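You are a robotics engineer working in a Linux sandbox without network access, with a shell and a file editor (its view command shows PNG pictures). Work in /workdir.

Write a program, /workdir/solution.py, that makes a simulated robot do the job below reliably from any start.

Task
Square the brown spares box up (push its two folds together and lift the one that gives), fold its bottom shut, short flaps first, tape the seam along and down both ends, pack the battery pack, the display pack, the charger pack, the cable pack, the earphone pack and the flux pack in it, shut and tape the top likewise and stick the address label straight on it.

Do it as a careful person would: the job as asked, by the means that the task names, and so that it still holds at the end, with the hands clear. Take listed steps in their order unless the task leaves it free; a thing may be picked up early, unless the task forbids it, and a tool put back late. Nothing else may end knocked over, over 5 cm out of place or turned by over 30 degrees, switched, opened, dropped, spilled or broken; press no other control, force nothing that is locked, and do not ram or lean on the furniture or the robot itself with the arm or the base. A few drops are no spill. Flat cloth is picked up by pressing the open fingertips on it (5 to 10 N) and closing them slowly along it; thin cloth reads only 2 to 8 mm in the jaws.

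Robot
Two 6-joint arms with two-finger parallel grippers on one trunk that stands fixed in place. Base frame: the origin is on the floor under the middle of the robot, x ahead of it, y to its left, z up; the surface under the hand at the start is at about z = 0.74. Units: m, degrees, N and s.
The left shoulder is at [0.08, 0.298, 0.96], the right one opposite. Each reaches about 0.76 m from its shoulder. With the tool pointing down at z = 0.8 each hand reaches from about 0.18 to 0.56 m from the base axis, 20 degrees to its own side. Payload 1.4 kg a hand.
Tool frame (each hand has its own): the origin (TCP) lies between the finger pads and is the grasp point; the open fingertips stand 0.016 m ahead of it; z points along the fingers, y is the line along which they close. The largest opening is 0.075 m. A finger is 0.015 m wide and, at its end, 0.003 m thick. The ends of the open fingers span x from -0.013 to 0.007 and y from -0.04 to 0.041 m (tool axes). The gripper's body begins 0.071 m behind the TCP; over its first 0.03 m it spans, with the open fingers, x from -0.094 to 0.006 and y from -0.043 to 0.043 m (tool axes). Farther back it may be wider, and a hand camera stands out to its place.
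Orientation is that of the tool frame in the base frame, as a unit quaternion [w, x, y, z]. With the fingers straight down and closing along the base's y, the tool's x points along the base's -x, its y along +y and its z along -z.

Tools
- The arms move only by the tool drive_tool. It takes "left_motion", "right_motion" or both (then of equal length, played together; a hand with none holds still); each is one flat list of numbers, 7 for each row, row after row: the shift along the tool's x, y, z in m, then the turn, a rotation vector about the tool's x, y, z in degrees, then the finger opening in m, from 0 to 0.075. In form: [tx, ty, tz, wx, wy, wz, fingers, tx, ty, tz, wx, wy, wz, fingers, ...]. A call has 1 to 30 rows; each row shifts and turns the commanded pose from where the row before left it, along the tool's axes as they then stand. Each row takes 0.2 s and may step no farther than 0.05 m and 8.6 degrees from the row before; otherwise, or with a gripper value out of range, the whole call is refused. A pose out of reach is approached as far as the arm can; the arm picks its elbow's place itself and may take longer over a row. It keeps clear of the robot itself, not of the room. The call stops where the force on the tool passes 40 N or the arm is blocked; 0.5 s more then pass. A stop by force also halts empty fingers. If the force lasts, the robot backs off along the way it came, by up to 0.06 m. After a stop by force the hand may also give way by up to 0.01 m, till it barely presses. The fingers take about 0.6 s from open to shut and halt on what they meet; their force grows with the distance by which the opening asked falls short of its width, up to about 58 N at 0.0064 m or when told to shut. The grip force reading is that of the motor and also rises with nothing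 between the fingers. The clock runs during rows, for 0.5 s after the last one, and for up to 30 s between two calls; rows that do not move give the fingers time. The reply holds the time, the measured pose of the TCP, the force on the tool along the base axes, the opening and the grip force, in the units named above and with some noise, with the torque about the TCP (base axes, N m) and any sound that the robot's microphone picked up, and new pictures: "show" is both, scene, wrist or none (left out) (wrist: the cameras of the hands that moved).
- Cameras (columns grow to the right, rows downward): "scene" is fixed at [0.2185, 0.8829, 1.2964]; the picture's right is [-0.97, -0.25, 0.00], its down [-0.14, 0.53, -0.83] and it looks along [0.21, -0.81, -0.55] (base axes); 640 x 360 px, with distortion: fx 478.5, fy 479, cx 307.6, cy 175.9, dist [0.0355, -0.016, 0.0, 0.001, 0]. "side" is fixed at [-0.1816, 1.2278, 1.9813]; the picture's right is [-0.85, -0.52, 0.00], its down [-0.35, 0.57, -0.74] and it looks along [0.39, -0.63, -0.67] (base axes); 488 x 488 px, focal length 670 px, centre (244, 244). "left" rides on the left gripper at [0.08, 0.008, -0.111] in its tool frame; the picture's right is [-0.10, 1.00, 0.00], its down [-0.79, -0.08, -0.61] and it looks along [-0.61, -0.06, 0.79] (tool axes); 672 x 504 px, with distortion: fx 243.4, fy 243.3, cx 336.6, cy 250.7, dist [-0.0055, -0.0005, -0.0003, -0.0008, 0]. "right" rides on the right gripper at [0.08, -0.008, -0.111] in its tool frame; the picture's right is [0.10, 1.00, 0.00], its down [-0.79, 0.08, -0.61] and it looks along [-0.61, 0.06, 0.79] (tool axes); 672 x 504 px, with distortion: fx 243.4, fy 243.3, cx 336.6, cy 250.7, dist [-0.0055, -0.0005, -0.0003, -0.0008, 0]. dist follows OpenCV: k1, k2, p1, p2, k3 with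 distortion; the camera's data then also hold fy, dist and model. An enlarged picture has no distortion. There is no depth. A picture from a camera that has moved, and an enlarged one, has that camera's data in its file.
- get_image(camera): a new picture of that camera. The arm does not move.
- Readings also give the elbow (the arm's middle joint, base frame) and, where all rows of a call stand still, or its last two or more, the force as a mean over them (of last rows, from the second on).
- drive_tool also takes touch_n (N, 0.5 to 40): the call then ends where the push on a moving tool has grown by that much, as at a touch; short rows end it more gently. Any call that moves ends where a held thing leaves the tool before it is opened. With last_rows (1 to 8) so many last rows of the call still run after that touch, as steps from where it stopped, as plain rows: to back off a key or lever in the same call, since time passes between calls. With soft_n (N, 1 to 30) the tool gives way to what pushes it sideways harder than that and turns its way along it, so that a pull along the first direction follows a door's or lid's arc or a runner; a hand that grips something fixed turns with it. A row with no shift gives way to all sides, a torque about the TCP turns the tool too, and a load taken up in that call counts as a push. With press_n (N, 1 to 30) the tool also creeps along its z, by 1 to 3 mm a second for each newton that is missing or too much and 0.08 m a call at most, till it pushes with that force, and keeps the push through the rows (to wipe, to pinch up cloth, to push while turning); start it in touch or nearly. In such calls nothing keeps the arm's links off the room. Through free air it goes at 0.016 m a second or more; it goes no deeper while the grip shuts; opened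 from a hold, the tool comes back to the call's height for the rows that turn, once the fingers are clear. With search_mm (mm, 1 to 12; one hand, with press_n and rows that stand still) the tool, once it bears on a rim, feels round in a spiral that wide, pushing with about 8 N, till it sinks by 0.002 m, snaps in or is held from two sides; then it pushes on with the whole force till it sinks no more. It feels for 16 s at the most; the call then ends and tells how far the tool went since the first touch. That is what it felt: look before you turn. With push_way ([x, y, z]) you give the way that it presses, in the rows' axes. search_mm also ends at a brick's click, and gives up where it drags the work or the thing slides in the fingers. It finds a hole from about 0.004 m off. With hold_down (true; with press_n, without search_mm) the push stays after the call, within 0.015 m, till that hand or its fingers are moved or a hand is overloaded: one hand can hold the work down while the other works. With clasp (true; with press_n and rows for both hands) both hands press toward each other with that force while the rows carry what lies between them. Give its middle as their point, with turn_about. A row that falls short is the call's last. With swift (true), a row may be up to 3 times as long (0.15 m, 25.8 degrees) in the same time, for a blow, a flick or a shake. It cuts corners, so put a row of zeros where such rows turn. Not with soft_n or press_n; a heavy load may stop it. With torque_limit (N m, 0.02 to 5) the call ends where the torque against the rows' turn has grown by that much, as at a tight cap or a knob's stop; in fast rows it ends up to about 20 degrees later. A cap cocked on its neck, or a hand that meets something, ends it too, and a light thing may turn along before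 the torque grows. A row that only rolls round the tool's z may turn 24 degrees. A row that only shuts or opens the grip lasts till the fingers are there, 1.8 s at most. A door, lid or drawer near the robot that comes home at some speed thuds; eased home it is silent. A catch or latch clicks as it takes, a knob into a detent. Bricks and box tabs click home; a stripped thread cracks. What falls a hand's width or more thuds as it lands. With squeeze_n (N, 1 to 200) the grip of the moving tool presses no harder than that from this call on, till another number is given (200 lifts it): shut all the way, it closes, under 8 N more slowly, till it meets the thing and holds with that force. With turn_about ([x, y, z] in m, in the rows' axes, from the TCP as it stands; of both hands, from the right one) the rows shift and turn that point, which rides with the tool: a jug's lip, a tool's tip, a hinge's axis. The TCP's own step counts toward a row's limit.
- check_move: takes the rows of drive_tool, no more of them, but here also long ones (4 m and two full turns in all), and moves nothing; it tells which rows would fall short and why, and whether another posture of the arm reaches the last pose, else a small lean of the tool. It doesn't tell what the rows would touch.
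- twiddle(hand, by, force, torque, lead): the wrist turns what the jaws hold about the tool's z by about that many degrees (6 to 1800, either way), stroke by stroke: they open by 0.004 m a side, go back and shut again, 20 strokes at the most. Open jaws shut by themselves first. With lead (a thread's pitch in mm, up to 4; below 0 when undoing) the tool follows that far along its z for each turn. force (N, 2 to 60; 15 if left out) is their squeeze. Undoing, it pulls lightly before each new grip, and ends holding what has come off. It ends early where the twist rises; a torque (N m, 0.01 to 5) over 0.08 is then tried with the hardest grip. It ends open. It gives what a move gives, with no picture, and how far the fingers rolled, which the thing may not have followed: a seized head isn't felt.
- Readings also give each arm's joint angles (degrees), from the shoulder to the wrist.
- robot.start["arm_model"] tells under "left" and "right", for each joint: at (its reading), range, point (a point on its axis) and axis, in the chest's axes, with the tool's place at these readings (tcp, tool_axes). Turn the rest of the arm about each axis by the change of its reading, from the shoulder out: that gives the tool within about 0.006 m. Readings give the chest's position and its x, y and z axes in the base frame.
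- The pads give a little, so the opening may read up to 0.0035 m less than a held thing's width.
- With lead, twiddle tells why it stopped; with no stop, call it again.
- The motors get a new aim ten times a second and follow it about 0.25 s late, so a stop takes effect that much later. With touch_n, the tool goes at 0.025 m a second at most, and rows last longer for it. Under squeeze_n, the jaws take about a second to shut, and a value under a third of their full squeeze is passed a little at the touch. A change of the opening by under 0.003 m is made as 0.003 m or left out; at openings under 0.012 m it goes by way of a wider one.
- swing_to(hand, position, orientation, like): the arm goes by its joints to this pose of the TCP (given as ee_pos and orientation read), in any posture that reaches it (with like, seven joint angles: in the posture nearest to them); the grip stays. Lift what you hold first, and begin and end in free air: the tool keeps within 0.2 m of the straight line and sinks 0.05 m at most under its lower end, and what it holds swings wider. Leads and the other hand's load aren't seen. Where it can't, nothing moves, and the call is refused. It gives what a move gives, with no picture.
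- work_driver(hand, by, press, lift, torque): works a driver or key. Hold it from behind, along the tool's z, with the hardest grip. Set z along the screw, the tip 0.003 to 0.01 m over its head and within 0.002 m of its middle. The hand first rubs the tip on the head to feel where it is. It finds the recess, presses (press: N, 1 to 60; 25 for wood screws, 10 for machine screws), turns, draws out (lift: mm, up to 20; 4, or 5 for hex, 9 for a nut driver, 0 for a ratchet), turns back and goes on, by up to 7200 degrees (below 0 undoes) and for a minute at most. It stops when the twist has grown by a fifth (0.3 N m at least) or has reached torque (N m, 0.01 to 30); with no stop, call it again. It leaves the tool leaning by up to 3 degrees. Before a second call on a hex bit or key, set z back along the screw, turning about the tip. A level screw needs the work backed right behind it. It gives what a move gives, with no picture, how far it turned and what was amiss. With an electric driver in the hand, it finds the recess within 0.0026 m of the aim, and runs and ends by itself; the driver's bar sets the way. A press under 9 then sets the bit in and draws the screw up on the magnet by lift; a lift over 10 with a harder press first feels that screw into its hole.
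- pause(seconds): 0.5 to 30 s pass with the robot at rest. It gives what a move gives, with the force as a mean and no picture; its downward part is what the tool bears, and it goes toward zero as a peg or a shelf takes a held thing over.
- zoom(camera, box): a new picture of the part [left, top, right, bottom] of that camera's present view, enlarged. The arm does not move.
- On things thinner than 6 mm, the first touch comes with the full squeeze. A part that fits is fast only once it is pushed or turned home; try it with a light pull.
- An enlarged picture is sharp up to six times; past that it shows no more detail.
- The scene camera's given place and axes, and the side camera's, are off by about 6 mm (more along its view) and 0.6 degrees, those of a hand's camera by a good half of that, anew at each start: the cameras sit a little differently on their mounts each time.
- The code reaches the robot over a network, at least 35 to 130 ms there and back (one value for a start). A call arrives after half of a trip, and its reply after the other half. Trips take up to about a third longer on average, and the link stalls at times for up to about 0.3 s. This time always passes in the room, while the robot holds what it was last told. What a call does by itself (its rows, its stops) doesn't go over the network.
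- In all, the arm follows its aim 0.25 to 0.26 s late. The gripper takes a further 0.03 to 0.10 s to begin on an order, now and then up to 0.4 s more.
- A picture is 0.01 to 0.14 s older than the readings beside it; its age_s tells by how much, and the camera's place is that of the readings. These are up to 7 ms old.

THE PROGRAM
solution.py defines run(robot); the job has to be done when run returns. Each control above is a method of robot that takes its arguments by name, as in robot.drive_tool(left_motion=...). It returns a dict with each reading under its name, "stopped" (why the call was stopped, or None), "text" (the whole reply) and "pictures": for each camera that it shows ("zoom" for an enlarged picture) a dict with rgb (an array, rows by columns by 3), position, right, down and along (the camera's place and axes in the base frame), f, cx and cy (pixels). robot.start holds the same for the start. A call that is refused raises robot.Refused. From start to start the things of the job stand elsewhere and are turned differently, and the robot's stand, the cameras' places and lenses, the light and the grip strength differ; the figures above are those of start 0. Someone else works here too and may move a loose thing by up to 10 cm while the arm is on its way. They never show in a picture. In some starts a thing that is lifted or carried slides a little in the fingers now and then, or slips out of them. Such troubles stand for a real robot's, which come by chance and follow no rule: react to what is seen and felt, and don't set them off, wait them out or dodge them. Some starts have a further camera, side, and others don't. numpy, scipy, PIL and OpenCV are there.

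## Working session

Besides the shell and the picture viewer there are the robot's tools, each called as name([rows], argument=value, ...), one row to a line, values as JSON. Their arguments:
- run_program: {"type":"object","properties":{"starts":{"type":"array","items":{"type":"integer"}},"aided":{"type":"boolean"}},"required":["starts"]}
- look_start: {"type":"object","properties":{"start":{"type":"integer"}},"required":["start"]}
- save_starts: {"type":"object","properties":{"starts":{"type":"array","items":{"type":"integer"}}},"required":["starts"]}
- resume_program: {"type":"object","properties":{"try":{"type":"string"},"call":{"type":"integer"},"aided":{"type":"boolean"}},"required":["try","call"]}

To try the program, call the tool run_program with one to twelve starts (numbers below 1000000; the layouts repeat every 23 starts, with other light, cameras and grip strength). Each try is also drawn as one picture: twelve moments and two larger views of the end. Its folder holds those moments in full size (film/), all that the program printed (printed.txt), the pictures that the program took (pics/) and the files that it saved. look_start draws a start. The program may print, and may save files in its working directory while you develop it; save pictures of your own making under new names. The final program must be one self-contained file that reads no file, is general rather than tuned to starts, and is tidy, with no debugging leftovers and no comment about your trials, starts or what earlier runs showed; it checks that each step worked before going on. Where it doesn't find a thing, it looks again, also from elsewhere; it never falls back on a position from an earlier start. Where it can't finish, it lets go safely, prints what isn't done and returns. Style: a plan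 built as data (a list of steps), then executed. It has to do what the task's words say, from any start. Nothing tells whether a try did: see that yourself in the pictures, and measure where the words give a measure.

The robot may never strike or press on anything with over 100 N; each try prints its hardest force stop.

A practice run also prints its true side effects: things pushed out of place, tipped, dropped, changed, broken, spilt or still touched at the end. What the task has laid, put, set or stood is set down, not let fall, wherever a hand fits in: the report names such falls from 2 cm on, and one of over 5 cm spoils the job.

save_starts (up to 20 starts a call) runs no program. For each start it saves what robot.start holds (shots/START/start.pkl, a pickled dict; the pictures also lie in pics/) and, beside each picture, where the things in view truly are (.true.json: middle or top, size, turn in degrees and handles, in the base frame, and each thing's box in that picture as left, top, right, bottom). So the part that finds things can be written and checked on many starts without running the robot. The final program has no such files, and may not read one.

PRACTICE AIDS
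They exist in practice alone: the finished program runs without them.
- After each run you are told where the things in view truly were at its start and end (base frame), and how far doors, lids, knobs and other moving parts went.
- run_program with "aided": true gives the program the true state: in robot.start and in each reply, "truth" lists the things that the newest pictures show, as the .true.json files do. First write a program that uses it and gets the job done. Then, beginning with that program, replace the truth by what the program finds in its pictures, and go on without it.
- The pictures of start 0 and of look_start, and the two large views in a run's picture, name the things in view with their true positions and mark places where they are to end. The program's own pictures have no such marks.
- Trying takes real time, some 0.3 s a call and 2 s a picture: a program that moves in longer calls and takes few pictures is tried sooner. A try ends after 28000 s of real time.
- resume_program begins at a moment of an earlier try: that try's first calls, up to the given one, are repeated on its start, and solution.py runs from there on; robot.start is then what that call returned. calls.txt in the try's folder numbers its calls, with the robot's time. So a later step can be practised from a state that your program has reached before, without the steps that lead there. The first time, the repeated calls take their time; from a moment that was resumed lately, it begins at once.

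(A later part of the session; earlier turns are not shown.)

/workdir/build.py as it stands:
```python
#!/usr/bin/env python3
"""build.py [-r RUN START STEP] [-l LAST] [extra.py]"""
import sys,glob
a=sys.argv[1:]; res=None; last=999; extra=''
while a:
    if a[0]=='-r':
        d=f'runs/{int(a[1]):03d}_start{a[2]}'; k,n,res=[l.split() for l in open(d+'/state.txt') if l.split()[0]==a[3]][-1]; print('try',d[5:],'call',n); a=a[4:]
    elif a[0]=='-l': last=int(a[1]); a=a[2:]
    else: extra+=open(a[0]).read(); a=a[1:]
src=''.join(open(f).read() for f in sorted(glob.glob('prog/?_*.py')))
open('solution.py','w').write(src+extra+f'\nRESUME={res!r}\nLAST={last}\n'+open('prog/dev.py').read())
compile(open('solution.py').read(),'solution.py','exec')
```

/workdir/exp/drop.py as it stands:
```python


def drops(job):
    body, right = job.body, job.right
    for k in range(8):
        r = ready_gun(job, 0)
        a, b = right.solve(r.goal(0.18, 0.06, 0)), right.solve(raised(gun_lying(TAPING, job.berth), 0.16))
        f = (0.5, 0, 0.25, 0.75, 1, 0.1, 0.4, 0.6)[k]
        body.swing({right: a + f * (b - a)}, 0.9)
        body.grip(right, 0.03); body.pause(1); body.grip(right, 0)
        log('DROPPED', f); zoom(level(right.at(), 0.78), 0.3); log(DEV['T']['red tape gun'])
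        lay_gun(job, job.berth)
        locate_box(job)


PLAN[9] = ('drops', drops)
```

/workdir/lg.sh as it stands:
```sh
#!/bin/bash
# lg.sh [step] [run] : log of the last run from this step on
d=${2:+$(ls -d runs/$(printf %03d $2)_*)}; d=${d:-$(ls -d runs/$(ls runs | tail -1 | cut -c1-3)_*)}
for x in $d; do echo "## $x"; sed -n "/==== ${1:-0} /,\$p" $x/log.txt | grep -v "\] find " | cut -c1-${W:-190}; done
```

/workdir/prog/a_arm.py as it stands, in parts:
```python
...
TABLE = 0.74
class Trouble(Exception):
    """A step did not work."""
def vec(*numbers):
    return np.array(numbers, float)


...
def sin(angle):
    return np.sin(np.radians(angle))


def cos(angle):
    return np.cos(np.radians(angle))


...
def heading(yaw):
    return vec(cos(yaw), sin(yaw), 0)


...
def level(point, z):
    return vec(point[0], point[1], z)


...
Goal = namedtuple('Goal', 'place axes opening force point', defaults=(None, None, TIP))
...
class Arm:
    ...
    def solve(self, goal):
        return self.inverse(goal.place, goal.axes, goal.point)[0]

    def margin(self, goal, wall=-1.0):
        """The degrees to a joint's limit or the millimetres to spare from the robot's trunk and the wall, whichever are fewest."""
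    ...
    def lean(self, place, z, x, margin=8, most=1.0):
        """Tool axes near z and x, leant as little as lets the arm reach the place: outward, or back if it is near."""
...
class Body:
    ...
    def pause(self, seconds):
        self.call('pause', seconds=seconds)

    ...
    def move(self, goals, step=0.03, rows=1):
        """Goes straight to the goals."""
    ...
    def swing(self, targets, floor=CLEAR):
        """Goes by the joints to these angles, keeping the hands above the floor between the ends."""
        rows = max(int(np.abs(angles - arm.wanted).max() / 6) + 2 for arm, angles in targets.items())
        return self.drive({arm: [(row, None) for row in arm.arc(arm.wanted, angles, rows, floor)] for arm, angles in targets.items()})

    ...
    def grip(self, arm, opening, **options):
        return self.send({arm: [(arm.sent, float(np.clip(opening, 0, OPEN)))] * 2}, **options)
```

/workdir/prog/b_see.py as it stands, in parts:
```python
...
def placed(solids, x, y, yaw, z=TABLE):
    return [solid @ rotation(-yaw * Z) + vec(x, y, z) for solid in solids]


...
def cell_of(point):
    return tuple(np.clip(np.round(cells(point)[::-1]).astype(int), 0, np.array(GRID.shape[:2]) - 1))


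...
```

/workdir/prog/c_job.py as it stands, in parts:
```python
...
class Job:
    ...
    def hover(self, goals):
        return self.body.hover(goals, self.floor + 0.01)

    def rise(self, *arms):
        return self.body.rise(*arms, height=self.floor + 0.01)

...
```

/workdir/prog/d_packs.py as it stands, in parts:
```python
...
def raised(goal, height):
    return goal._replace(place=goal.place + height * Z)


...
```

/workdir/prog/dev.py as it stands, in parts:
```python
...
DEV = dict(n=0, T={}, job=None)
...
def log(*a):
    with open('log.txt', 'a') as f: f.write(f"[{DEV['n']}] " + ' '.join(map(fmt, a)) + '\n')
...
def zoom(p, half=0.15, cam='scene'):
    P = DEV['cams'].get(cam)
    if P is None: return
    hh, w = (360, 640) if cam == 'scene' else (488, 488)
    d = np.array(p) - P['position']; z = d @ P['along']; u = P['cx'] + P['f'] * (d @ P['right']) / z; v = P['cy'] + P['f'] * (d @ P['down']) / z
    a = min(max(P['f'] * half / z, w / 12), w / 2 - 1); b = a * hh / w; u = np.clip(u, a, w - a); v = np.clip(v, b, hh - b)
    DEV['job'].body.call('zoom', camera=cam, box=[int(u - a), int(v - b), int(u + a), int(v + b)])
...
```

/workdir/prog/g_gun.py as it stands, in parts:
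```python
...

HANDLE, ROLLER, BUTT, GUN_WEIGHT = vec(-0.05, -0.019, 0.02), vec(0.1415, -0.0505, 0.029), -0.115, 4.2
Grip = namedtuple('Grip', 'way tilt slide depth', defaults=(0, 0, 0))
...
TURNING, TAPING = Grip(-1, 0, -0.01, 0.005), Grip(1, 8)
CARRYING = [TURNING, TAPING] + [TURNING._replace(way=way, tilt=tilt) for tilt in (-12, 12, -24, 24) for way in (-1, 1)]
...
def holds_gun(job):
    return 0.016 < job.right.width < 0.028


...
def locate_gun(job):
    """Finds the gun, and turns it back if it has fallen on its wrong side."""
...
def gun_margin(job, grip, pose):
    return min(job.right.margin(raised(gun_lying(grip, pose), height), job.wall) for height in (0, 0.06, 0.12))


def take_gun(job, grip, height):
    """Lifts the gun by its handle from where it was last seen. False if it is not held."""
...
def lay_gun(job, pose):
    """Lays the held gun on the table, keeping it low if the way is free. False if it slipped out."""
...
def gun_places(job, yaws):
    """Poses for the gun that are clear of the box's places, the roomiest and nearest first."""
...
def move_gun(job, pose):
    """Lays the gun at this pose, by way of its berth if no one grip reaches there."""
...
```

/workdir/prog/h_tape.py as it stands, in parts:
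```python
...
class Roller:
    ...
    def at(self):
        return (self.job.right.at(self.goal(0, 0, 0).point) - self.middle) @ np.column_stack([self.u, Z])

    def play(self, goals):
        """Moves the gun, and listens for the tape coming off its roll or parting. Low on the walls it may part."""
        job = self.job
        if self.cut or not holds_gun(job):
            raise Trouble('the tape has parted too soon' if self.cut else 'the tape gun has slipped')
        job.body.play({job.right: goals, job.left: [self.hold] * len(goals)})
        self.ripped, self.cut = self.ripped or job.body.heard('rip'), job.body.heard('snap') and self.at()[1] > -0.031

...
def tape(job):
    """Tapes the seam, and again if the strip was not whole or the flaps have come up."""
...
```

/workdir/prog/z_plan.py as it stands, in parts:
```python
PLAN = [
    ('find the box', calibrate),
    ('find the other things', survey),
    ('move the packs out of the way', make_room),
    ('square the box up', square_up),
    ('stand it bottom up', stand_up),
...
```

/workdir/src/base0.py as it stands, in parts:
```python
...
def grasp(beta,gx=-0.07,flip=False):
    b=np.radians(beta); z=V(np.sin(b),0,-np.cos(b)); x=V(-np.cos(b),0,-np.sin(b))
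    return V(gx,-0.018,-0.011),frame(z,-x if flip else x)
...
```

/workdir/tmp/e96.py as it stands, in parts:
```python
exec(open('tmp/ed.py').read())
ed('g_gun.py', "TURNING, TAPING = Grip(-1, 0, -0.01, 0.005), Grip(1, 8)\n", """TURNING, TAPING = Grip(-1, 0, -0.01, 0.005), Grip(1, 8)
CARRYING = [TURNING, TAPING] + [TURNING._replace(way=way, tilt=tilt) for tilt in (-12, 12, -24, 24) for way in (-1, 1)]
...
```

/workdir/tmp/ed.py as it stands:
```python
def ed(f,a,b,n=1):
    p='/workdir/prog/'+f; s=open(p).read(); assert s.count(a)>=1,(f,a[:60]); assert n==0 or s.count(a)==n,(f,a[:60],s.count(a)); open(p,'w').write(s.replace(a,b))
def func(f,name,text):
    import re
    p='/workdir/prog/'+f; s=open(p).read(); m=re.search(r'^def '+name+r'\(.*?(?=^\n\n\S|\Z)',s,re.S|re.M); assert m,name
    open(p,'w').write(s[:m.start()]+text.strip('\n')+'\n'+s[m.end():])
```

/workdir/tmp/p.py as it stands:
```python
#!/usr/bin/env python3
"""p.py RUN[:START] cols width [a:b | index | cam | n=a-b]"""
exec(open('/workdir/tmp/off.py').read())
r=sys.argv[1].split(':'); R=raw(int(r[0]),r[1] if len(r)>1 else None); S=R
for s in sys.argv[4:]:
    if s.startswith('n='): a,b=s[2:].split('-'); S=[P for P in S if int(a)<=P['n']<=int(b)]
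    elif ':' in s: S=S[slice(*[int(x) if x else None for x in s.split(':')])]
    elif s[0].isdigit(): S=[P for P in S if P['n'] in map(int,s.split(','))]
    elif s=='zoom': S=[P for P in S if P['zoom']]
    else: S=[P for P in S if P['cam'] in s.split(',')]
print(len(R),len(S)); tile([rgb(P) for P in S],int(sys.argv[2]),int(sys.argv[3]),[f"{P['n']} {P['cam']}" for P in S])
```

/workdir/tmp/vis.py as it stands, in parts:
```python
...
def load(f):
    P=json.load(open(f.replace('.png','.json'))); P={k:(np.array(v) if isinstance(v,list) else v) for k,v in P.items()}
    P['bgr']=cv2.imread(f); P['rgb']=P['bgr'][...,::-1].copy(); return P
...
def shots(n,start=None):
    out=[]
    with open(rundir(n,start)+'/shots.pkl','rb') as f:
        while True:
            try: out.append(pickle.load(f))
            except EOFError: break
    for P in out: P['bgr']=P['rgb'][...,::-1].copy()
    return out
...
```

```bash
cd /workdir && W=210 ./lg.sh 9 | head -50; python3 tmp/p.py 92 4 320 zoom 0:8
```

```text
## runs/092_start25
[371] ==== 9 drops  clock 535.4
[377] gun [0.4899 -0.3562 49.46] 0 ((0.486 -0.35 0.769) 49 0)
[381] close ([0.4896 -0.3534 49.42] [0.001822 0.001899 0.3385] 0.9175 89)
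[384] grip r tip [0.472 -0.404 0.744] e [-1 -2 -1] F (-0.2 -1.7 4.6) g 0.0218
[385] lifted r tip [0.476 -0.401 0.853] e [3 1 -1] F (0.4 -0.3 -6.2) g 0.0218
[386] grip [11.55 -0.001399 0.0002976 0.0008342] 0.9818 54 0.0218
[393] grip [20.25 -0.001293 0.0005222 0.001267] 0.8298 39 0.0218
[393] low way False
[399] TEXT (heard: thud stopped in row 6 (right hand): the held thing left the tool; the commanded pose is now the measured one)
[400] down r tip [0.484 -0.399 0.883] e [0 -1 0] F (0.4 0.2 0.4) g 0
[410] standing [0.448 -0.0263 -32.13 87.78] (0.7681) 361 T: c=[0.4407 -0.0215 0.864] front=[0.397, -0.085, 0.864] yaw=-32.0 tilt=90 th=[87.4] FB=51 KB=52 LB=94 RB=93
[416] gun [0.5042 -0.3661 105] 1 ((0.495 -0.358 0.767) 105 176)
[416] leaf -1 -29.27 [0.512 -0.36 -150]
[428] gun [0.5278 -0.3563 114.7] 1 ((0.52 -0.351 0.767) 115 176)
[428] leaf -1 -19.12 [0.52 -0.352 -150]
[430] REACH right leaf_gun_over move 7 8 -3 [-13 39 119 -22 94 -120]
[431] REACH right leaf_gun_over move 5 6 -3 [-13 49 118 -30 94 -120]
[434] REACH right rise rise 0 7 -3 [-13 41 119 -24 94 -120]
[440] gun [0.5589 -0.3437 128.5] 1 ((0.549 -0.34 0.767) 128 174)
[440] leaf -1 -13.1 [0.512 -0.344 -150]
[442] REACH right leaf_gun_over move 7 8 -13 [-10 46 107 -16 93 -131]
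[443] REACH right leaf_gun_over move 5 6 -13 [-10 54 105 -23 93 -131]
[446] REACH right rise rise 0 7 -12 [-10 60 116 -61 94 -130]
[448] REACH right look rise 0 7 -12 [-10 20 113 -19 94 -130]
[453] gun [0.589 -0.3623 108.6] 1 ((0.581 -0.357 0.767) 109 176)
[453] leaf -1 -30.44 [0.52 -0.328 -150]
[465] gun [0.6119 -0.3613 117.2] 1 ((0.603 -0.352 0.767) 117 176)
[465] leaf -1 -25.63 [0.52 -0.368 -150]
[467] REACH right leaf_gun_over move 7 8 -4 [-12 52 93 -8 93 -121]
[468] REACH right leaf_gun_over move 4 5 -4 [-12 59 92 -14 93 -121]
[471] REACH right rise rise 0 7 -4 [-12 54 93 -10 93 -121]
[473] TROUBLE the tape gun does not lie flat
[475]  T: c=[0.4407 -0.0215 0.864] front=[0.397, -0.085, 0.864] yaw=-32.0 tilt=90 th=[87.4] FB=51 KB=52 LB=94
21 0Traceback (most recent call last):
  File "/workdir/tmp/p.py", line 11, in <module>
    print(len(R),len(S)); tile([rgb(P) for P in S],int(sys.argv[2]),int(sys.argv[3]),[f"{P['n']} {P['cam']}" for P in S])
                          ~~~~^^^^^^^^^^^^^^^^^^^^^^^^^^^^^^^^^^^^^^^^^^^^^^^^^^^^^^^^^^^^^^^^^^^^^^^^^^^^^^^^^^^^^^^^^^^
  File "<string>", line 29, in tile
ValueError: max() iterable argument is empty
```

View /workdir/tmp/m.png

```text
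The path /workdir/tmp/m.png does not exist. Please provide a valid path.
```

```bash
cd /workdir && cat > tmp/e97.py <<'EOF'
exec(open('tmp/ed.py').read())
func('g_gun.py', 'leaf_gun_over', '''
def take_butt(job, butt, along, force):
    """Takes the fallen gun near the end of its handle. Tells the way round and how far from the end, or None."""
    body, arm, grasps = job.body, job.right, {}
    for inset, tilt, way in product((0.035, 0.058), (0, -12, 12, -24, 24), (1, -1)):
        place = butt + inset * along - 0.015 * Z
        grasps[way, inset, tilt] = Goal(place, arm.lean(place, sin(tilt) * along - cos(tilt) * Z, way * along, 3, 0.4), 0.05)
    (way, inset, _), goal = max(grasps.items(), key=lambda grasp: min(arm.margin(grasp[1], job.wall), 3))
    log('butt', way, inset, _, arm.margin(goal, job.wall))
    if arm.margin(goal, job.wall) < -6:
        raise Trouble('the tape gun has fallen out of reach')
    down = job.hover({arm: goal}) and body.move({arm: raised(goal, 0.05)}) and body.move({arm: goal}, 0.01)
    return (way, inset) if down and body.grip(arm, 0, squeeze_n=force) and arm.width > 0.016 else None


def leaf_gun_over(job):
    """Raises the upturned gun by its butt, held so lightly that it swings, and lays it down the other way from its nose on."""
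    body, arm = job.body, job.right
    held = take_butt(job, placed([BUTT * (1, -1, 0.7)], *job.gun)[0], heading(job.gun[2]), 16)

    def propped(pose, pitch):
        place = placed([vec(ROLLER[0], BUTT[1], 0.01) + (ROLLER[0] - BUTT[0] - held[1]) * (sin(pitch) * Z - cos(pitch) * X)], *pose)[0]
        return Goal(place, arm.lean(place + 0.03 * Z, -Z, -held[0] * heading(pose[2]), 4, 0.3), 0)

    def suits(pose):
        return (all(arm.margin(raised(propped(pose, pitch), 0.03), job.wall) > 3 for pitch in (90, 45, 0))
                and job.depth[cell_of(propped(pose, 90).place)] > 0.04 and any(gun_margin(job, grip, pose) > 5 for grip in CARRYING))

    pose = held and next(filter(suits, gun_places(job, range(-180, 180, 30))[::7]), None)
    log('leaf', pose)
    if pose is not None:
        top = raised(propped(pose, 90), 0.03)
        for height in np.linspace(TABLE, top.place[2], 4)[1:]:
            body.rise(arm, height=height)
        zoom(arm.at() - 0.15 * Z, 0.3); log('hung', arm.width, DEV['T'] and DEV['T']['red tape gun'])
        if holds_gun(job) and body.swing({arm: arm.solve(top)}, top.place[2] - 0.01):
            body.play({arm: [propped(pose, pitch) for pitch in np.linspace(90, 0, 28)]})
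        zoom(level(pose, 0.8), 0.3); log('laid', arm.width, DEV['T'] and DEV['T']['red tape gun'])
        job.gun = pose if holds_gun(job) else vec(*arm.at()[:2], pose[2])
    body.grip(arm, 0.045, squeeze_n=200)
    job.rise(arm)
''')
ed('g_gun.py', "vec(0.1415, -0.0505, 0.029), -0.115, 4.2", "vec(0.1415, -0.0505, 0.029), vec(-0.149, -0.019, 0.029), 4.2")
EOF
python3 tmp/e97.py; ./build.py -r 91 25 9 -l 10 exp/drop.py
```

```text
try 091_start25 call 371
```

resume_program(try="091_start25", call=371, aided=true)

```text
start 25: the program ran to its end; ended at 886 s after 202 calls; force stops 0; side effects: none; picture: runs/093_start25/film.png
truly, at the start (base frame, m): brown spares box middle [0.46, 0.017, 0.742], turned -59.0 degrees; battery pack middle [0.386, 0.258, 0.751], turned 99.0 degrees; brown spares box inside top [0.424, -0.005, 0.818], turned -59.0 degrees; display pack middle [0.509, 0.286, 0.752], turned 37.0 degrees; charger pack middle [0.491, 0.414, 0.758], turned 90.0 degrees; cable pack middle [0.645, 0.102, 0.754], turned 43.0 degrees; earphone pack middle [0.701, 0.378, 0.755], turned -84.0 degrees; flux pack middle [0.621, 0.218, 0.756], turned -29.0 degrees; address label middle [0.71, -0.43, 0.815], turned -81.0 degrees; brown spares box left bottom flap middle [0.371, 0.005, 0.748], turned to 0.0 degrees (shut 90.0, open 0.0); brown spares box front bottom flap middle [0.386, -0.027, 0.742], turned to 0.0 degrees (shut 90.0, open 0.0); brown spares box left wall middle [0.442, 0.047, 0.748], turned to 2.0 degrees (shut 90.0, open 0.0); brown spares box left top flap middle [0.513, 0.089, 0.748], turned to 0.0 degrees (shut 90.0, open 0.0); brown spares box back bottom flap middle [0.462, -0.156, 0.751], turned to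 0.0 degrees (shut 90.0, open 0.0); brown spares box front top flap middle [0.534, 0.061, 0.742], turned to 0.0 degrees (shut 90.0, open 0.0); brown spares box back wall middle [0.537, -0.112, 0.751], turned to 178.0 degrees (shut 90.0, open 0.0)
truly, at the end (base frame, m): brown spares box middle [0.327, -0.048, 0.864], turned -40.0 degrees; battery pack middle [0.35, 0.499, 0.751], turned -175.0 degrees; brown spares box inside top [0.376, 0.011, 0.906], turned -40.0 degrees; display pack middle [0.509, 0.286, 0.752], turned 37.0 degrees; charger pack middle [0.491, 0.414, 0.758], turned 90.0 degrees; cable pack middle [0.647, 0.289, 0.754], turned 61.0 degrees; earphone pack middle [0.701, 0.378, 0.755], turned -84.0 degrees; flux pack middle [0.349, 0.395, 0.756], turned 77.0 degrees; address label middle [0.71, -0.43, 0.815], turned -81.0 degrees; brown spares box left bottom flap middle [0.32, 0.055, 0.906], turned to 93.4 degrees (shut 90.0, open 0.0); brown spares box left wall middle [0.292, 0.081, 0.864], turned to 87.6 degrees (shut 90.0, open 0.0); brown spares box front bottom flap middle [0.345, -0.026, 0.938], turned to 47.5 degrees (shut 90.0, open 0.0); brown spares box back bottom flap middle [0.41, 0.043, 0.936], turned to 51.7 degrees (shut 90.0, open 0.0); brown spares box right bottom flap middle [0.436, -0.037, 0.906], turned to 93.0 degrees (shut 90.0, open 0.0); brown spares box back wall middle [0.429, 0.066, 0.864], turned to 92.4 degrees (shut 90.0, open 0.0); brown spares box left top flap middle [0.292, 0.081, 0.782], turned to 0.1 degrees (shut 90.0, open 0.0)
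truly, parts that move: brown spares box left bottom flap turns from 90 (shut) to 0 (open) degrees: 0 at the start, 0 to 93.7 on the way, 93.4 at the end; brown spares box front bottom flap turns from 90 (shut) to 0 (open) degrees: 0 at the start, 0 to 51.3 on the way, 47.5 at the end; brown spares box left wall turns from 90 (shut) to 0 (open) degrees: 2 at the start, 2 to 87.6 on the way, 87.6 at the end; brown spares box left top flap turns from 90 (shut) to 0 (open) degrees: 0 at the start, 0 to 0.1 on the way, 0.1 at the end; brown spares box back bottom flap turns from 90 (shut) to 0 (open) degrees: 0 at the start, 0 to 58.7 on the way, 51.7 at the end; brown spares box front top flap turns from 90 (shut) to 0 (open) degrees: 0 at the start, 0 to 1.9 on the way, 1 at the end; brown spares box back wall turns from 90 (shut) to 0 (open) degrees: 178 at the start, 92.4 to 178 on the way, 92.4 at the end; brown spares box right bottom flap turns from 90 (shut) to 0 (open) degrees: 93.2 at the start, 93 to 93.2 on the way, 93 at the end
Could not drops: the tape gun does not get to its place.
Not done: drops; turn the box over; stand it for packing; pack the battery pack; pack the display pack; pack the charger pack; pack the cable pack; pack the earphone pack; pack the flux pack; turn the box for its short flaps; fold the short top flaps; turn the box for taping; fold the long top flaps; tape the top; turn the box for the label; put the tape gun back; stick the label on; smooth the label down.
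```

```bash
cd /workdir && W=210 ./lg.sh 9 | grep -v "\] close\|\] grip r\|lifted\|standing\|down r" | head -60; python3 tmp/p.py 93 4 320 zoom 0:8
```

```text
## runs/093_start25
[371] ==== 9 drops  clock 535.4
[377] gun [0.49 -0.3565 49.48] 0 ((0.486 -0.35 0.769) 49 0)
[386] grip [15.08 -0.001759 3.585e-05 -8.409e-05] 0.7692 40 0.0218
[393] grip [15.33 0.00118 -2.228e-05 0.0008252] 0.7255 37 0.0218
[397] DROPPED 0.5
[398] {'name': 'red tape gun', 'centre': [0.552, -0.225, 0.98], 'size': [0.307, 0.125, 0.058], 'yaw': 107.0, 'tilt': 55, 'foot_top_z': [0.847, 1.113], 'handles': [[0.584, -0.293, 1.037]], 'n': 398}
[398] low way False
[404] 0.035 r tip [0.493 -0.398 0.801] e [21 3 22] F (-0.2 -1 1.7) g 0.0218
[405] 0.003 r tip [0.494 -0.398 0.768] e [22 3 21] F (-1 -2.3 0.8) g 0.0218
[422] gun [0.5084 -0.3458 46.87] 0 ((0.506 -0.339 0.769) 47 0)
[432] grip [9.392 -0.002038 -0.0002363 -0.0001997] 0.8136 48 0.0218
[439] grip [8.728 -0.0007098 -0.0003676 0.0001922] 0.9 54 0.0218
[441] TEXT (heard: thud)
[443] DROPPED 0
[444] {'name': 'red tape gun', 'centre': [0.57, -0.187, 1.108], 'size': [0.307, 0.125, 0.058], 'yaw': 165.0, 'tilt': 89, 'foot_top_z': [0.953, 1.263], 'handles': [[0.559, -0.175, 1.202]], 'n': 440}
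[444] low way False
[460] gun [0.6966 -0.1983 100.3] 0 ((0.57 -0.187 1.108) 165 89)
[464] gun [0.6941 -0.1987 100.3] 0 ((0.57 -0.187 1.108) 165 89)
[464] carry [0.488 -0.352 50] (-1 -24 -0.01 0.005)
[466] REACH right take_gun move 6 7 -138 [13 76 28 78 114 -87]
[468] REACH right take_gun move 4 5 -135 [13 79 28 75 114 -87]
[469] REACH right take_gun move 13 14 -133 [13 82 28 71 114 -87]
[477] gun [0.6954 -0.1966 100.3] 0 ((0.689 -0.192 0.769) 100 0)
[477] carry [0.488 -0.352 50] (-1 -24 -0.01 0.005)
[479] REACH right take_gun move 6 7 -140 [14 76 28 78 114 -87]
[481] REACH right take_gun move 4 5 -135 [13 79 28 75 114 -87]
[482] REACH right take_gun move 13 14 -133 [13 82 28 71 114 -87]
[491] gun [0.6993 -0.1964 100] 0 ((0.693 -0.191 0.769) 100 0)
[491] carry [0.488 -0.352 50] (-1 -24 -0.01 0.005)
[493] REACH right take_gun move 6 7 -144 [13 76 28 78 114 -86]
[495] REACH right take_gun move 4 5 -139 [13 79 28 75 114 -87]
[496] REACH right take_gun move 13 14 -137 [13 82 28 71 114 -87]
[504] gun [0.6992 -0.1961 100.1] 0 ((0.693 -0.191 0.769) 100 0)
[504] carry [0.488 -0.352 50] (-1 -24 -0.01 0.005)
[506] REACH right take_gun move 6 7 -144 [13 76 28 78 114 -86]
[508] REACH right take_gun move 4 5 -139 [13 79 28 75 114 -86]
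[509] REACH right take_gun move 13 14 -137 [13 82 28 72 114 -86]
[518] gun [0.6993 -0.1963 100] 0 ((0.693 -0.191 0.769) 100 0)
[518] carry [0.488 -0.352 50] (-1 -24 -0.01 0.005)
[520] REACH right take_gun move 6 7 -144 [13 76 28 78 114 -86]
[522] REACH right take_gun move 4 5 -138 [13 79 28 75 114 -87]
[523] REACH right take_gun move 13 14 -137 [13 82 28 71 114 -87]
[531] gun [0.6993 -0.1965 100.1] 0 ((0.693 -0.191 0.769) 100 0)
[531] carry [0.488 -0.352 50] (-1 -24 -0.01 0.005)
[533] REACH right take_gun move 6 7 -144 [13 76 28 78 114 -86]
[535] REACH right take_gun move 4 5 -138 [13 79 28 75 114 -87]
[536] REACH right take_gun move 13 14 -137 [13 82 28 71 114 -87]
[544] gun [0.7021 -0.1955 100.6] 0 ((0.696 -0.19 0.769) 100 0)
[544] carry [0.488 -0.352 50] (-1 -24 -0.01 0.005)
[546] REACH right take_gun move 6 7 -146 [13 76 28 77 114 -87]
[548] REACH right take_gun move 4 5 -146 [14 79 28 74 114 -87]
[549] REACH right take_gun move 14 15 -144 [14 82 28 71 114 -87]
[557] gun [0.702 -0.1955 100.6] 0 ((0.696 -0.19 0.769) 100 0)
[557] carry [0.488 -0.352 50] (-1 -24 -0.01 0.005)
[559] REACH right take_gun move 6 7 -146 [13 76 28 77 114 -87]
[561] REACH right take_gun move 4 5 -141 [13 79 28 74 114 -87]
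[562] REACH right take_gun move 14 15 -140 [13 82 28 71 114 -87]
[566] TROUBLE the tape gun does not get to its place
[568]  T: c=[0.3789 0.008967 0.864] front=[0.327, -0.048, 0.864] yaw=-40.0 tilt=90 th=[87.6] KB=52 LB=93 RB=93
48 2
```

```bash
cd /workdir && for d in runs/066_start22 runs/077_start22 runs/081_start0 runs/081_start1 runs/085_start6 runs/088_start2[57] runs/091_start2[5689]; do echo "# $d"; grep -B1 -A2 "left the tool" $d/log.txt | cut -c1-110; done; ls runs/091_start26; head -c 600 runs/091_start26/calls.txt
```

```text
# runs/066_start22
[58] pick l tip [0.536 0.188 0.771] e [2 -1 4] F (0 -0.4 1.9) g 0.0678
[65] TEXT (stopped in row 2 (left hand): the held thing left the tool; the commanded pose is now the measured 
[72] find white [0.344 0.524 15] 0.8229 [0.3442 0.5234 9.88] 0.9769 127
[72] now [0.3442 0.5234 9.88] (0.355 0.52 0.758) 0
# runs/077_start22
[979] grip ([7.738 -0.001035 -0.0002544 0.000394] [1.857 0.002461 0.001915 0.001486] 0.7857 44) 0.0219
[980] TEXT (stopped in row 7 (right hand): the held thing left the tool; the commanded pose is now the measure
[988] low T: c=[0.4597 -0.02068 0.79] front=[0.503, 0.043, 0.79] yaw=-35.0 tilt=90 th=[89.2] FB=90 FT=52 KB=90
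[989] press l tip [0.434 -0.006 0.872] e [-1 1 1] F (-0.6 -0.1 4.5) g 0.0702
# runs/081_start0
[232] grip r tip [0.397 -0.259 0.748] e [-1 -1 -1] F (-1.6 -0.3 4.7) g 0.0218
[233] TEXT (stopped in row 7 (right hand): the held thing left the tool; the commanded pose is now the measure
[233] lifted r tip [0.405 -0.256 0.852] e [0 0 0] F (0.2 0.2 -1) g 0
[240] find scarlet [0.456 -0.24 -4] 0.7693 [0.4582 -0.2436 -3.234] 0.9707 199
# runs/081_start1
[622] pick l tip [0.238 0.415 0.767] e [-2 -2 -1] F (0.6 2.1 -1.8) g 0.0676
[625] TEXT (stopped in row 2 (left hand): the held thing left the tool; the commanded pose is now the measured
[632] find white [0.24 0.428 0] 0.7749 [0.2411 0.4322 3.05] 1 116
[632] fetch charger [0.2411 0.4322 3.05] (-90 9)
--
[1055] lifted r tip [0.403 -0.357 0.856] e [-0 0 -3] F (0.6 -0.2 -6.2) g 0.0218
[1059] TEXT (stopped in row 4 (right hand): the held thing left the tool; the commanded pose is now the measur
[1061] down r tip [0.394 -0.292 0.748] e [1 -0 -0] F (0.6 0 1.5) g 0
[1069] find scarlet [0.46 -0.32 -4] 0.7292 [0.462 -0.3195 -3.046] 0.9152 259
# runs/085_start6
[262] grip r tip [0.296 -0.325 0.75] e [-2 0 1] F (0.3 0.1 2.4) g 0.0219
[263] TEXT (stopped in row 6 (right hand): the held thing left the tool; the commanded pose is now the measure
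[263] lifted r tip [0.31 -0.329 0.854] e [0 0 0] F (-0.1 0.7 -0.1) g 0
[270] find scarlet [0.364 -0.32 -4] 0.7693 [0.3662 -0.3234 1.909] 0.9518 237
--
[592] pick l tip [0.366 0.513 0.752] e [1 3 -2] F (-3.6 -3.7 1.9) g 0.0723
[595] TEXT (stopped in row 7 (left hand): the held thing left the tool; the commanded pose is now the measured
[601] find blue [0.38 0.496 0] 0.8205 [0.3819 0.4968 -4.303] 0.6148 75
[601] fetch battery [0.3819 0.4968 -4.303] (-90 9)
# runs/088_start25
[277] lifted r tip [0.435 -0.376 0.858] e [3 -2 -1] F (-0.5 1 -6.4) g 0.0218
[282] TEXT (heard: thud stopped in row 5 (right hand): the held thing left the tool; the commanded pose is now
[282] 0.1 r tip [0.472 -0.406 0.91] e [0 0 0] F (-0.5 0.1 0.2) g 0
[283] down r tip [0.472 -0.406 0.91] e [-0 -0 0] F (-0.3 0.2 0.1) g 0
# runs/088_start27
[800] pick l tip [0.25 0.496 0.763] e [-2 -1 0] F (1.1 0.9 1.4) g 0.0637
[803] TEXT (heard: thud stopped in row 7 (left hand): the held thing left the tool; the commanded pose is now 
[809] find purple [0.248 0.504 135] 0.954 [0.2479 0.5034 132.7] 0.9802 99
[809] fetch flux [0.2479 0.5034 132.7] (90 9)
# runs/091_start25
[275] grip r tip [0.43 -0.37 0.75] e [1 2 1] F (-0.2 0.7 6) g 0.0218
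[276] TEXT (stopped in row 7 (right hand): the held thing left the tool; the commanded pose is now the measure
[276] lifted r tip [0.439 -0.374 0.868] e [0 0 0] F (-0.8 0.6 -1.7) g 0
[282] find scarlet [0.484 -0.364 -4] 0.8518 [0.4854 -0.3682 -2.434] 0.965 193
--
[393] grip [20 -0.00122 0.0002424 0.0007153] 0.6122 30 0.0218
[399] TEXT (heard: thud stopped in row 5 (right hand): the held thing left the tool; the commanded pose is now
[399] 0.1 r tip [0.483 -0.399 0.89] e [0 0 0] F (-0.3 -0.2 2) g 0
[400] down r tip [0.484 -0.399 0.891] e [0 -0 0] F (-0.2 -0.5 -0.3) g 0
# runs/091_start26
[668] pick l tip [0.3 0.481 0.759] e [-2 -3 -1] F (-0.6 0.9 -1.9) g 0.0643
[671] TEXT (stopped in row 2 (left hand): the held thing left the tool; the commanded pose is now the measured
[677] find orange [0.3 0.504 15] 0.7263 [0.3008 0.5047 9.07] 1 106
[677] fetch cable [0.3008 0.5047 9.07] (-90 9)
# runs/091_start28
[583] pick l tip [0.413 0.42 0.753] e [-1 0 -0] F (0.3 0 1.2) g 0.0718
[586] TEXT (stopped in row 6 (left hand): the held thing left the tool; the commanded pose is now the measured
[592] find blue [0.416 0.424 75] 0.852 [0.4179 0.4254 67.46] 0.8598 141
[592] fetch battery [0.4179 0.4254 67.46] (90 9)
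# runs/091_start29
[592] pick l tip [0.307 0.481 0.753] e [2 1 -0] F (-2.5 -1.3 2) g 0.072
[595] TEXT (stopped in row 1 (left hand): the held thing left the tool; the commanded pose is now the measured
[601] find blue [0.304 0.484 15] 0.853 [0.3035 0.4863 12.57] 0.9115 103
[601] fetch battery [0.3035 0.4863 12.57] (-90 9)
calls.txt
film
film.png
log.txt
pics
printed.txt
shots.pkl
solution.py
state.txt
1 3.0 s drive_tool
2 9.0 s drive_tool
3 9.1 s get_image
4 9.2 s get_image
5 14.7 s drive_tool
6 14.7 s get_image
7 14.8 s get_image
8 19.6 s drive_tool
9 19.7 s get_image
10 19.8 s get_image
11 25.0 s drive_tool
12 25.0 s get_image
13 25.1 s get_image
14 29.2 s drive_tool
15 29.2 s get_image
16 29.3 s get_image
17 32.3 s drive_tool
18 32.6 s get_image
19 32.7 s get_image
20 37.9 s drive_tool
21 38.0 s get_image
22 38.0 s get_image
23 43.9 s drive_tool
24 43.9 s get_image
25 44.0 s get_image
26 48.1 s drive_tool
27 48.1 s get_image
28 48.2 s get_image
29 54.6 s drive_tool
30 54.7 s get_image
31
```

```bash
cd /workdir && python3 - <<'EOF'
s=open('build.py').read()
s=s.replace("    elif a[0]=='-l'","""    elif a[0]=='-c':
        import pickle,zlib,base64
        S=pickle.loads(zlib.decompress(base64.b64decode(res))); f=open(d+'/shots.pkl','rb'); P=pickle.load(f)
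        while P['n']!=int(a[1]): P=pickle.load(f)
        S.update(arms=[P['arms']['left'],P['arms']['right']],n=P['n']); res=base64.b64encode(zlib.compress(pickle.dumps(S))).decode(); a=a[2:]
    elif a[0]=='-l'""")
open('build.py','w').write(s)
EOF
cat > exp/drop.py <<'EOF'


def drops(job):
    body, right = job.body, job.right
    for k in range(8):
        move_gun(job, job.berth)
        if take_gun(job, TAPING, 0.13 + 0.005 * k):
            body.grip(right, 0.0255 + 0.001 * (k % 3)); body.pause(1); body.grip(right, 0.04); body.grip(right, 0)
            log('DROPPED', k)
            lay_gun(job, job.berth)


PLAN[9] = ('drops', drops)
EOF
./build.py -r 91 25 9 -c 431 -l 10 exp/drop.py
```

```text
try 091_start25 call 371
```

resume_program(try="091_start25", call=431, aided=true)

```text
start 25: the program ran to its end; ended at 1204 s after 327 calls; force stops 0; side effects: none; picture: runs/094_start25/film.png
truly, at the start (base frame, m): brown spares box middle [0.46, 0.017, 0.742], turned -59.0 degrees; battery pack middle [0.386, 0.258, 0.751], turned 99.0 degrees; brown spares box inside top [0.424, -0.005, 0.818], turned -59.0 degrees; display pack middle [0.509, 0.286, 0.752], turned 37.0 degrees; charger pack middle [0.491, 0.414, 0.758], turned 90.0 degrees; cable pack middle [0.645, 0.102, 0.754], turned 43.0 degrees; earphone pack middle [0.701, 0.378, 0.755], turned -84.0 degrees; flux pack middle [0.621, 0.218, 0.756], turned -29.0 degrees; address label middle [0.71, -0.43, 0.815], turned -81.0 degrees; brown spares box left bottom flap middle [0.371, 0.005, 0.748], turned to 0.0 degrees (shut 90.0, open 0.0); brown spares box front bottom flap middle [0.386, -0.027, 0.742], turned to 0.0 degrees (shut 90.0, open 0.0); brown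 spares box left wall middle [0.442, 0.047, 0.748], turned to 2.0 degrees (shut 90.0, open 0.0); brown spares box left top flap middle [0.513, 0.089, 0.748], turned to 0.0 degrees (shut 90.0, open 0.0); brown spares box back bottom flap middle [0.462, -0.156, 0.751], turned to 0.0 degrees (shut 90.0, open 0.0); brown spares box front top flap middle [0.534, 0.061, 0.742], turned to 0.0 degrees (shut 90.0, open 0.0); brown spares box back wall middle [0.537, -0.112, 0.751], turned to 178.0 degrees (shut 90.0, open 0.0)
truly, at the end (base frame, m): brown spares box middle [0.397, -0.085, 0.864], turned -32.0 degrees; battery pack middle [0.35, 0.499, 0.751], turned -175.0 degrees; display pack middle [0.509, 0.286, 0.752], turned 37.0 degrees; charger pack middle [0.491, 0.414, 0.758], turned 90.0 degrees; cable pack middle [0.647, 0.289, 0.754], turned 61.0 degrees; earphone pack middle [0.701, 0.378, 0.755], turned -84.0 degrees; flux pack middle [0.349, 0.395, 0.756], turned 77.0 degrees; address label middle [0.71, -0.43, 0.815], turned -81.0 degrees; red tape gun middle [0.484, -0.385, 0.767], turned 101.0 degrees; brown spares box left wall middle [0.345, 0.037, 0.864], turned to 87.4 degrees (shut 90.0, open 0.0); brown spares box left bottom flap middle [0.377, 0.016, 0.906], turned to 93.7 degrees (shut 90.0, open 0.0); brown spares box back bottom flap middle [0.468, 0.016, 0.936], turned to 51.9 degrees (shut 90.0, open 0.0); brown spares box front bottom flap middle [0.413, -0.06, 0.936], turned to 51.3 degrees (shut 90.0, open 0.0); brown spares box back wall middle [0.484, 0.041, 0.864], turned to 92.6 degrees (shut 90.0, open 0.0); brown spares box left top flap middle [0.345, 0.037, 0.782], turned to 0.0 degrees (shut 90.0, open 0.0); brown spares box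 right bottom flap middle [0.504, -0.06, 0.906], turned to 93.2 degrees (shut 90.0, open 0.0)
truly, parts that move: brown spares box left bottom flap turns from 90 (shut) to 0 (open) degrees: 0 at the start, 0 to 93.7 on the way, 93.7 at the end; brown spares box front bottom flap turns from 90 (shut) to 0 (open) degrees: 0 at the start, 0 to 51.3 on the way, 51.3 at the end; brown spares box left wall turns from 90 (shut) to 0 (open) degrees: 2 at the start, 2 to 87.4 on the way, 87.4 at the end; brown spares box left top flap turns from 90 (shut) to 0 (open) degrees: 0 at the start, 0 to 0 on the way, 0 at the end; brown spares box back bottom flap turns from 90 (shut) to 0 (open) degrees: 0 at the start, 0 to 51.9 on the way, 51.9 at the end; brown spares box front top flap turns from 90 (shut) to 0 (open) degrees: 0 at the start, 0 to 1.9 on the way, 1.9 at the end; brown spares box back wall turns from 90 (shut) to 0 (open) degrees: 178 at the start, 92.6 to 178 on the way, 92.6 at the end; brown spares box right bottom flap turns from 90 (shut) to 0 (open) degrees: 93.2 at the start, 93.2 to 93.2 on the way, 93.2 at the end
The box is packed, taped and labelled.
```

```bash
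cd /workdir && W=210 ./lg.sh 9 | grep -v "\] close\|\] grip r\|lifted\|standing\|down r\|\] 0.0" | head -50; python3 tmp/p.py 94 4 320 zoom 0:8
```

```text
## runs/094_start25
[431] ==== 9 drops  clock 535.4
[436] gun [0.531 -0.389 76.88] 0 ((0.527 -0.382 0.769) 77 0)
[436] carry [0.488 -0.352 50] (-1 -24 -0.01 0.005)
[444] low way True
[455] gun [0.4886 -0.3483 47.79] 0 ((0.485 -0.344 0.769) 47 0)
[468] DROPPED 0
[468] low way False
[476] gun [0.5153 -0.347 58.8] 0 ((0.511 -0.34 0.769) 59 0)
[476] carry [0.488 -0.352 50] (-1 0 -0.01 0.005)
[484] low way True
[495] gun [0.4899 -0.3521 49.62] 0 ((0.486 -0.347 0.769) 49 0)
[505] TEXT (heard: thud)
[508] DROPPED 1
[508] low way False
[516] gun [0.5183 -0.3485 48.76] 0 ((0.514 -0.342 0.769) 49 0)
[516] carry [0.488 -0.352 50] (-1 0 -0.01 0.005)
[524] low way True
[536] gun [0.4886 -0.3522 50.19] 0 ((0.485 -0.347 0.769) 50 0)
[547] TEXT (heard: thud)
[550] DROPPED 2
[550] low way False
[558] gun [0.5165 -0.3397 68.52] 0 ((0.512 -0.333 0.769) 68 0)
[558] carry [0.488 -0.352 50] (-1 0 -0.01 0.005)
[566] low way True
[577] gun [0.4896 -0.3549 50.07] 0 ((0.485 -0.35 0.769) 50 0)
[588] TEXT (heard: thud)
[591] DROPPED 3
[591] low way False
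[599] gun [0.5113 -0.3436 68.19] 0 ((0.507 -0.336 0.769) 68 0)
[599] carry [0.488 -0.352 50] (-1 0 -0.01 0.005)
[607] low way True
[618] gun [0.4877 -0.35 50.64] 0 ((0.483 -0.345 0.769) 50 0)
[631] DROPPED 4
[631] low way False
[639] gun [0.5263 -0.3539 66.74] 0 ((0.522 -0.347 0.769) 67 0)
[639] carry [0.488 -0.352 50] (-1 0 -0.01 0.005)
[647] low way True
[658] gun [0.4902 -0.3521 50.46] 0 ((0.486 -0.347 0.769) 50 0)
[669] TEXT (heard: thud)
[672] DROPPED 5
[672] low way False
[680] gun [0.4921 -0.3559 39.3] 0 ((0.488 -0.35 0.769) 39 0)
[680] carry [0.488 -0.352 50] (-1 0 -0.01 0.005)
[688] low way True
[699] gun [0.4894 -0.3558 49.64] 0 ((0.485 -0.351 0.769) 49 0)
[710] TEXT (heard: thud)
[713] DROPPED 6
[713] low way False
[721] gun [0.5018 -0.3467 55.14] 0 ((0.498 -0.34 0.769) 55 0)
48 0Traceback (most recent call last):
  File "/workdir/tmp/p.py", line 11, in <module>
    print(len(R),len(S)); tile([rgb(P) for P in S],int(sys.argv[2]),int(sys.argv[3]),[f"{P['n']} {P['cam']}" for P in S])
                          ~~~~^^^^^^^^^^^^^^^^^^^^^^^^^^^^^^^^^^^^^^^^^^^^^^^^^^^^^^^^^^^^^^^^^^^^^^^^^^^^^^^^^^^^^^^^^^^
  File "<string>", line 29, in tile
ValueError: max() iterable argument is empty
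```

```bash
cd /workdir && tail -1 runs/094_start25/calls.txt; cat > exp/drop.py <<'EOF'


def drops(job):
    body, right = job.body, job.right
    for k in range(12):
        if gun_margin(job, TAPING, locate_gun(job)) < 1 or k % 3 == 2:
            move_gun(job, job.berth)
        if take_gun(job, TAPING, 0.165 + 0.002 * k):
            body.grip(right, 0.0265); body.pause(1); body.grip(right, 0.04); body.grip(right, 0)
            log('DROPPED', k)
            lay_gun(job, job.berth)
    move_gun(job, job.berth)


PLAN[9] = ('drops', drops)
EOF
./build.py -r 91 25 9 -c 431 -l 10 exp/drop.py
```

```text
758 1203.8 s drive_tool
try 091_start25 call 371
```

resume_program(try="091_start25", call=431, aided=true)

```text
start 25: the program ran to its end; ended at 776 s after 68 calls; force stops 0; side effects: so gun on the floor; picture: runs/095_start25/film.png
truly, at the start (base frame, m): brown spares box middle [0.46, 0.017, 0.742], turned -59.0 degrees; battery pack middle [0.386, 0.258, 0.751], turned 99.0 degrees; brown spares box inside top [0.424, -0.005, 0.818], turned -59.0 degrees; display pack middle [0.509, 0.286, 0.752], turned 37.0 degrees; charger pack middle [0.491, 0.414, 0.758], turned 90.0 degrees; cable pack middle [0.645, 0.102, 0.754], turned 43.0 degrees; earphone pack middle [0.701, 0.378, 0.755], turned -84.0 degrees; flux pack middle [0.621, 0.218, 0.756], turned -29.0 degrees; address label middle [0.71, -0.43, 0.815], turned -81.0 degrees; brown spares box left bottom flap middle [0.371, 0.005, 0.748], turned to 0.0 degrees (shut 90.0, open 0.0); brown spares box front bottom flap middle [0.386, -0.027, 0.742], turned to 0.0 degrees (shut 90.0, open 0.0); brown spares box left wall middle [0.442, 0.047, 0.748], turned to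 2.0 degrees (shut 90.0, open 0.0); brown spares box left top flap middle [0.513, 0.089, 0.748], turned to 0.0 degrees (shut 90.0, open 0.0); brown spares box back bottom flap middle [0.462, -0.156, 0.751], turned to 0.0 degrees (shut 90.0, open 0.0); brown spares box front top flap middle [0.534, 0.061, 0.742], turned to 0.0 degrees (shut 90.0, open 0.0); brown spares box back wall middle [0.537, -0.112, 0.751], turned to 178.0 degrees (shut 90.0, open 0.0)
truly, at the end (base frame, m): brown spares box middle [0.397, -0.085, 0.864], turned -32.0 degrees; battery pack middle [0.35, 0.499, 0.751], turned -175.0 degrees; brown spares box inside top [0.437, -0.02, 0.906], turned -32.0 degrees; display pack middle [0.509, 0.286, 0.752], turned 37.0 degrees; charger pack middle [0.491, 0.414, 0.758], turned 90.0 degrees; cable pack middle [0.647, 0.289, 0.754], turned 61.0 degrees; earphone pack middle [0.701, 0.378, 0.755], turned -84.0 degrees; flux pack middle [0.349, 0.395, 0.756], turned 77.0 degrees; address label middle [0.71, -0.43, 0.815], turned -81.0 degrees; brown spares box front bottom flap middle [0.413, -0.06, 0.936], turned to 51.3 degrees (shut 90.0, open 0.0); brown spares box left wall middle [0.345, 0.037, 0.864], turned to 87.4 degrees (shut 90.0, open 0.0); brown spares box left bottom flap middle [0.377, 0.016, 0.906], turned to 93.7 degrees (shut 90.0, open 0.0); brown spares box right bottom flap middle [0.504, -0.06, 0.906], turned to 93.2 degrees (shut 90.0, open 0.0); brown spares box front top flap middle [0.397, -0.084, 0.778], turned to 1.9 degrees (shut 90.0, open 0.0); brown spares box back bottom flap middle [0.468, 0.016, 0.936], turned to 51.9 degrees (shut 90.0, open 0.0); brown spares box left top flap middle [0.345, 0.037, 0.782],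 turned to 0.0 degrees (shut 90.0, open 0.0)
truly, parts that move: brown spares box left bottom flap turns from 90 (shut) to 0 (open) degrees: 0 at the start, 0 to 93.7 on the way, 93.7 at the end; brown spares box front bottom flap turns from 90 (shut) to 0 (open) degrees: 0 at the start, 0 to 51.3 on the way, 51.3 at the end; brown spares box left wall turns from 90 (shut) to 0 (open) degrees: 2 at the start, 2 to 87.4 on the way, 87.4 at the end; brown spares box left top flap turns from 90 (shut) to 0 (open) degrees: 0 at the start, 0 to 0 on the way, 0 at the end; brown spares box back bottom flap turns from 90 (shut) to 0 (open) degrees: 0 at the start, 0 to 51.9 on the way, 51.9 at the end; brown spares box front top flap turns from 90 (shut) to 0 (open) degrees: 0 at the start, 0 to 1.9 on the way, 1.9 at the end; brown spares box back wall turns from 90 (shut) to 0 (open) degrees: 178 at the start, 92.6 to 178 on the way, 92.6 at the end; brown spares box right bottom flap turns from 90 (shut) to 0 (open) degrees: 93.2 at the start, 93.2 to 93.2 on the way, 93.2 at the end
Could not drops: it is not where it was.
Not done: drops; turn the box over; stand it for packing; pack the battery pack; pack the display pack; pack the charger pack; pack the cable pack; pack the earphone pack; pack the flux pack; turn the box for its short flaps; fold the short top flaps; turn the box for taping; fold the long top flaps; tape the top; turn the box for the label; put the tape gun back; stick the label on; smooth the label down.
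```

```bash
cd /workdir && W=210 ./lg.sh 9 | grep -v "\] close\|\] grip r\|lifted\|standing\|down r\|\] 0.0\|low way\|carry\|DROPPED\|heard: thud)" | head -50; python3 tmp/p.py 95 4 320 zoom 0:8 2>&1 | tail -1
```

```text
## runs/095_start25
[431] ==== 9 drops  clock 535.4
[436] gun [0.5309 -0.3891 76.84] 0 ((0.527 -0.382 0.769) 77 0)
[440] gun [0.531 -0.3892 77.31] 0 ((0.527 -0.382 0.769) 77 0)
[459] gun [0.4875 -0.3492 47.71] 0 ((0.483 -0.345 0.769) 47 0)
[470] TEXT (heard: thud, thud)
[492] TROUBLE it is not where it was
[494]  T: c=[0.4407 -0.0215 0.864] front=[0.397, -0.085, 0.864] yaw=-32.0 tilt=90 th=[87.4] FB=51 KB=52 LB=94 RB=93
ValueError: max() iterable argument is empty
```

```bash
cd /workdir && cat > exp/drop.py <<'EOF'


def drops(job):
    for k in range(3):
        move_gun(job, job.berth + vec(0, 0, 25 * k))
        job.gun = job.gun - 0.038 * heading(job.gun[2] + 90)
        log('FLIP')
        leaf_gun_over(job)
    move_gun(job, job.berth)
    tape(job)


PLAN[9] = ('drops', drops)
EOF
./build.py -r 91 25 9 -c 431 -l 10 exp/drop.py
```

```text
try 091_start25 call 371
```

resume_program(try="091_start25", call=431, aided=true)

```text
start 25: the program ran to its end; ended at 1148 s after 342 calls; force stops 0; side effects: none; picture: runs/096_start25/film.png
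truly, at the start (base frame, m): brown spares box middle [0.46, 0.017, 0.742], turned -59.0 degrees; battery pack middle [0.386, 0.258, 0.751], turned 99.0 degrees; brown spares box inside top [0.424, -0.005, 0.818], turned -59.0 degrees; display pack middle [0.509, 0.286, 0.752], turned 37.0 degrees; charger pack middle [0.491, 0.414, 0.758], turned 90.0 degrees; cable pack middle [0.645, 0.102, 0.754], turned 43.0 degrees; earphone pack middle [0.701, 0.378, 0.755], turned -84.0 degrees; flux pack middle [0.621, 0.218, 0.756], turned -29.0 degrees; address label middle [0.71, -0.43, 0.815], turned -81.0 degrees; brown spares box left bottom flap middle [0.371, 0.005, 0.748], turned to 0.0 degrees (shut 90.0, open 0.0); brown spares box front bottom flap middle [0.386, -0.027, 0.742], turned to 0.0 degrees (shut 90.0, open 0.0); brown spares box left wall middle [0.442, 0.047, 0.748], turned to 2.0 degrees (shut 90.0, open 0.0); brown spares box left top flap middle [0.513, 0.089, 0.748], turned to 0.0 degrees (shut 90.0, open 0.0); brown spares box back bottom flap middle [0.462, -0.156, 0.751], turned to 0.0 degrees (shut 90.0, open 0.0); brown spares box front top flap middle [0.534, 0.061, 0.742], turned to 0.0 degrees (shut 90.0, open 0.0); brown spares box back wall middle [0.537, -0.112, 0.751], turned to 178.0 degrees (shut 90.0, open 0.0)
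truly, at the end (base frame, m): brown spares box middle [0.401, -0.087, 0.864], turned -31.0 degrees; battery pack middle [0.35, 0.499, 0.751], turned -175.0 degrees; brown spares box inside top [0.44, -0.021, 0.906], turned -31.0 degrees; display pack middle [0.509, 0.286, 0.752], turned 37.0 degrees; charger pack middle [0.491, 0.414, 0.758], turned 90.0 degrees; cable pack middle [0.647, 0.289, 0.754], turned 61.0 degrees; earphone pack middle [0.701, 0.378, 0.755], turned -84.0 degrees; flux pack middle [0.349, 0.395, 0.756], turned 77.0 degrees; address label middle [0.71, -0.43, 0.815], turned -81.0 degrees; brown spares box back bottom flap middle [0.466, 0.008, 0.912], turned to 90.4 degrees (shut 90.0, open 0.0); brown spares box left bottom flap middle [0.379, 0.014, 0.906], turned to 93.6 degrees (shut 90.0, open 0.0); brown spares box back wall middle [0.485, 0.041, 0.864], turned to 92.5 degrees (shut 90.0, open 0.0); brown spares box front bottom flap middle [0.421, -0.054, 0.912], turned to 90.3 degrees (shut 90.0, open 0.0); brown spares box left wall middle [0.347, 0.035, 0.864], turned to 87.5 degrees (shut 90.0, open 0.0); brown spares box right bottom flap middle [0.507, -0.06, 0.906], turned to 93.2 degrees (shut 90.0, open 0.0); brown spares box back top flap middle [0.485, 0.04, 0.778], turned to 1.2 degrees (shut 90.0, open 0.0)
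truly, parts that move: brown spares box left bottom flap turns from 90 (shut) to 0 (open) degrees: 0 at the start, 0 to 93.7 on the way, 93.6 at the end; brown spares box front bottom flap turns from 90 (shut) to 0 (open) degrees: 0 at the start, 0 to 90.4 on the way, 90.3 at the end; brown spares box left wall turns from 90 (shut) to 0 (open) degrees: 2 at the start, 2 to 87.5 on the way, 87.5 at the end; brown spares box left top flap turns from 90 (shut) to 0 (open) degrees: 0 at the start, 0 to 0 on the way, 0 at the end; brown spares box back bottom flap turns from 90 (shut) to 0 (open) degrees: 0 at the start, 0 to 90.4 on the way, 90.4 at the end; brown spares box front top flap turns from 90 (shut) to 0 (open) degrees: 0 at the start, 0 to 1.9 on the way, 1.2 at the end; brown spares box back wall turns from 90 (shut) to 0 (open) degrees: 178 at the start, 92.5 to 178 on the way, 92.5 at the end; brown spares box right bottom flap turns from 90 (shut) to 0 (open) degrees: 93.2 at the start, 93.2 to 93.2 on the way, 93.2 at the end
The box is packed, taped and labelled.
```

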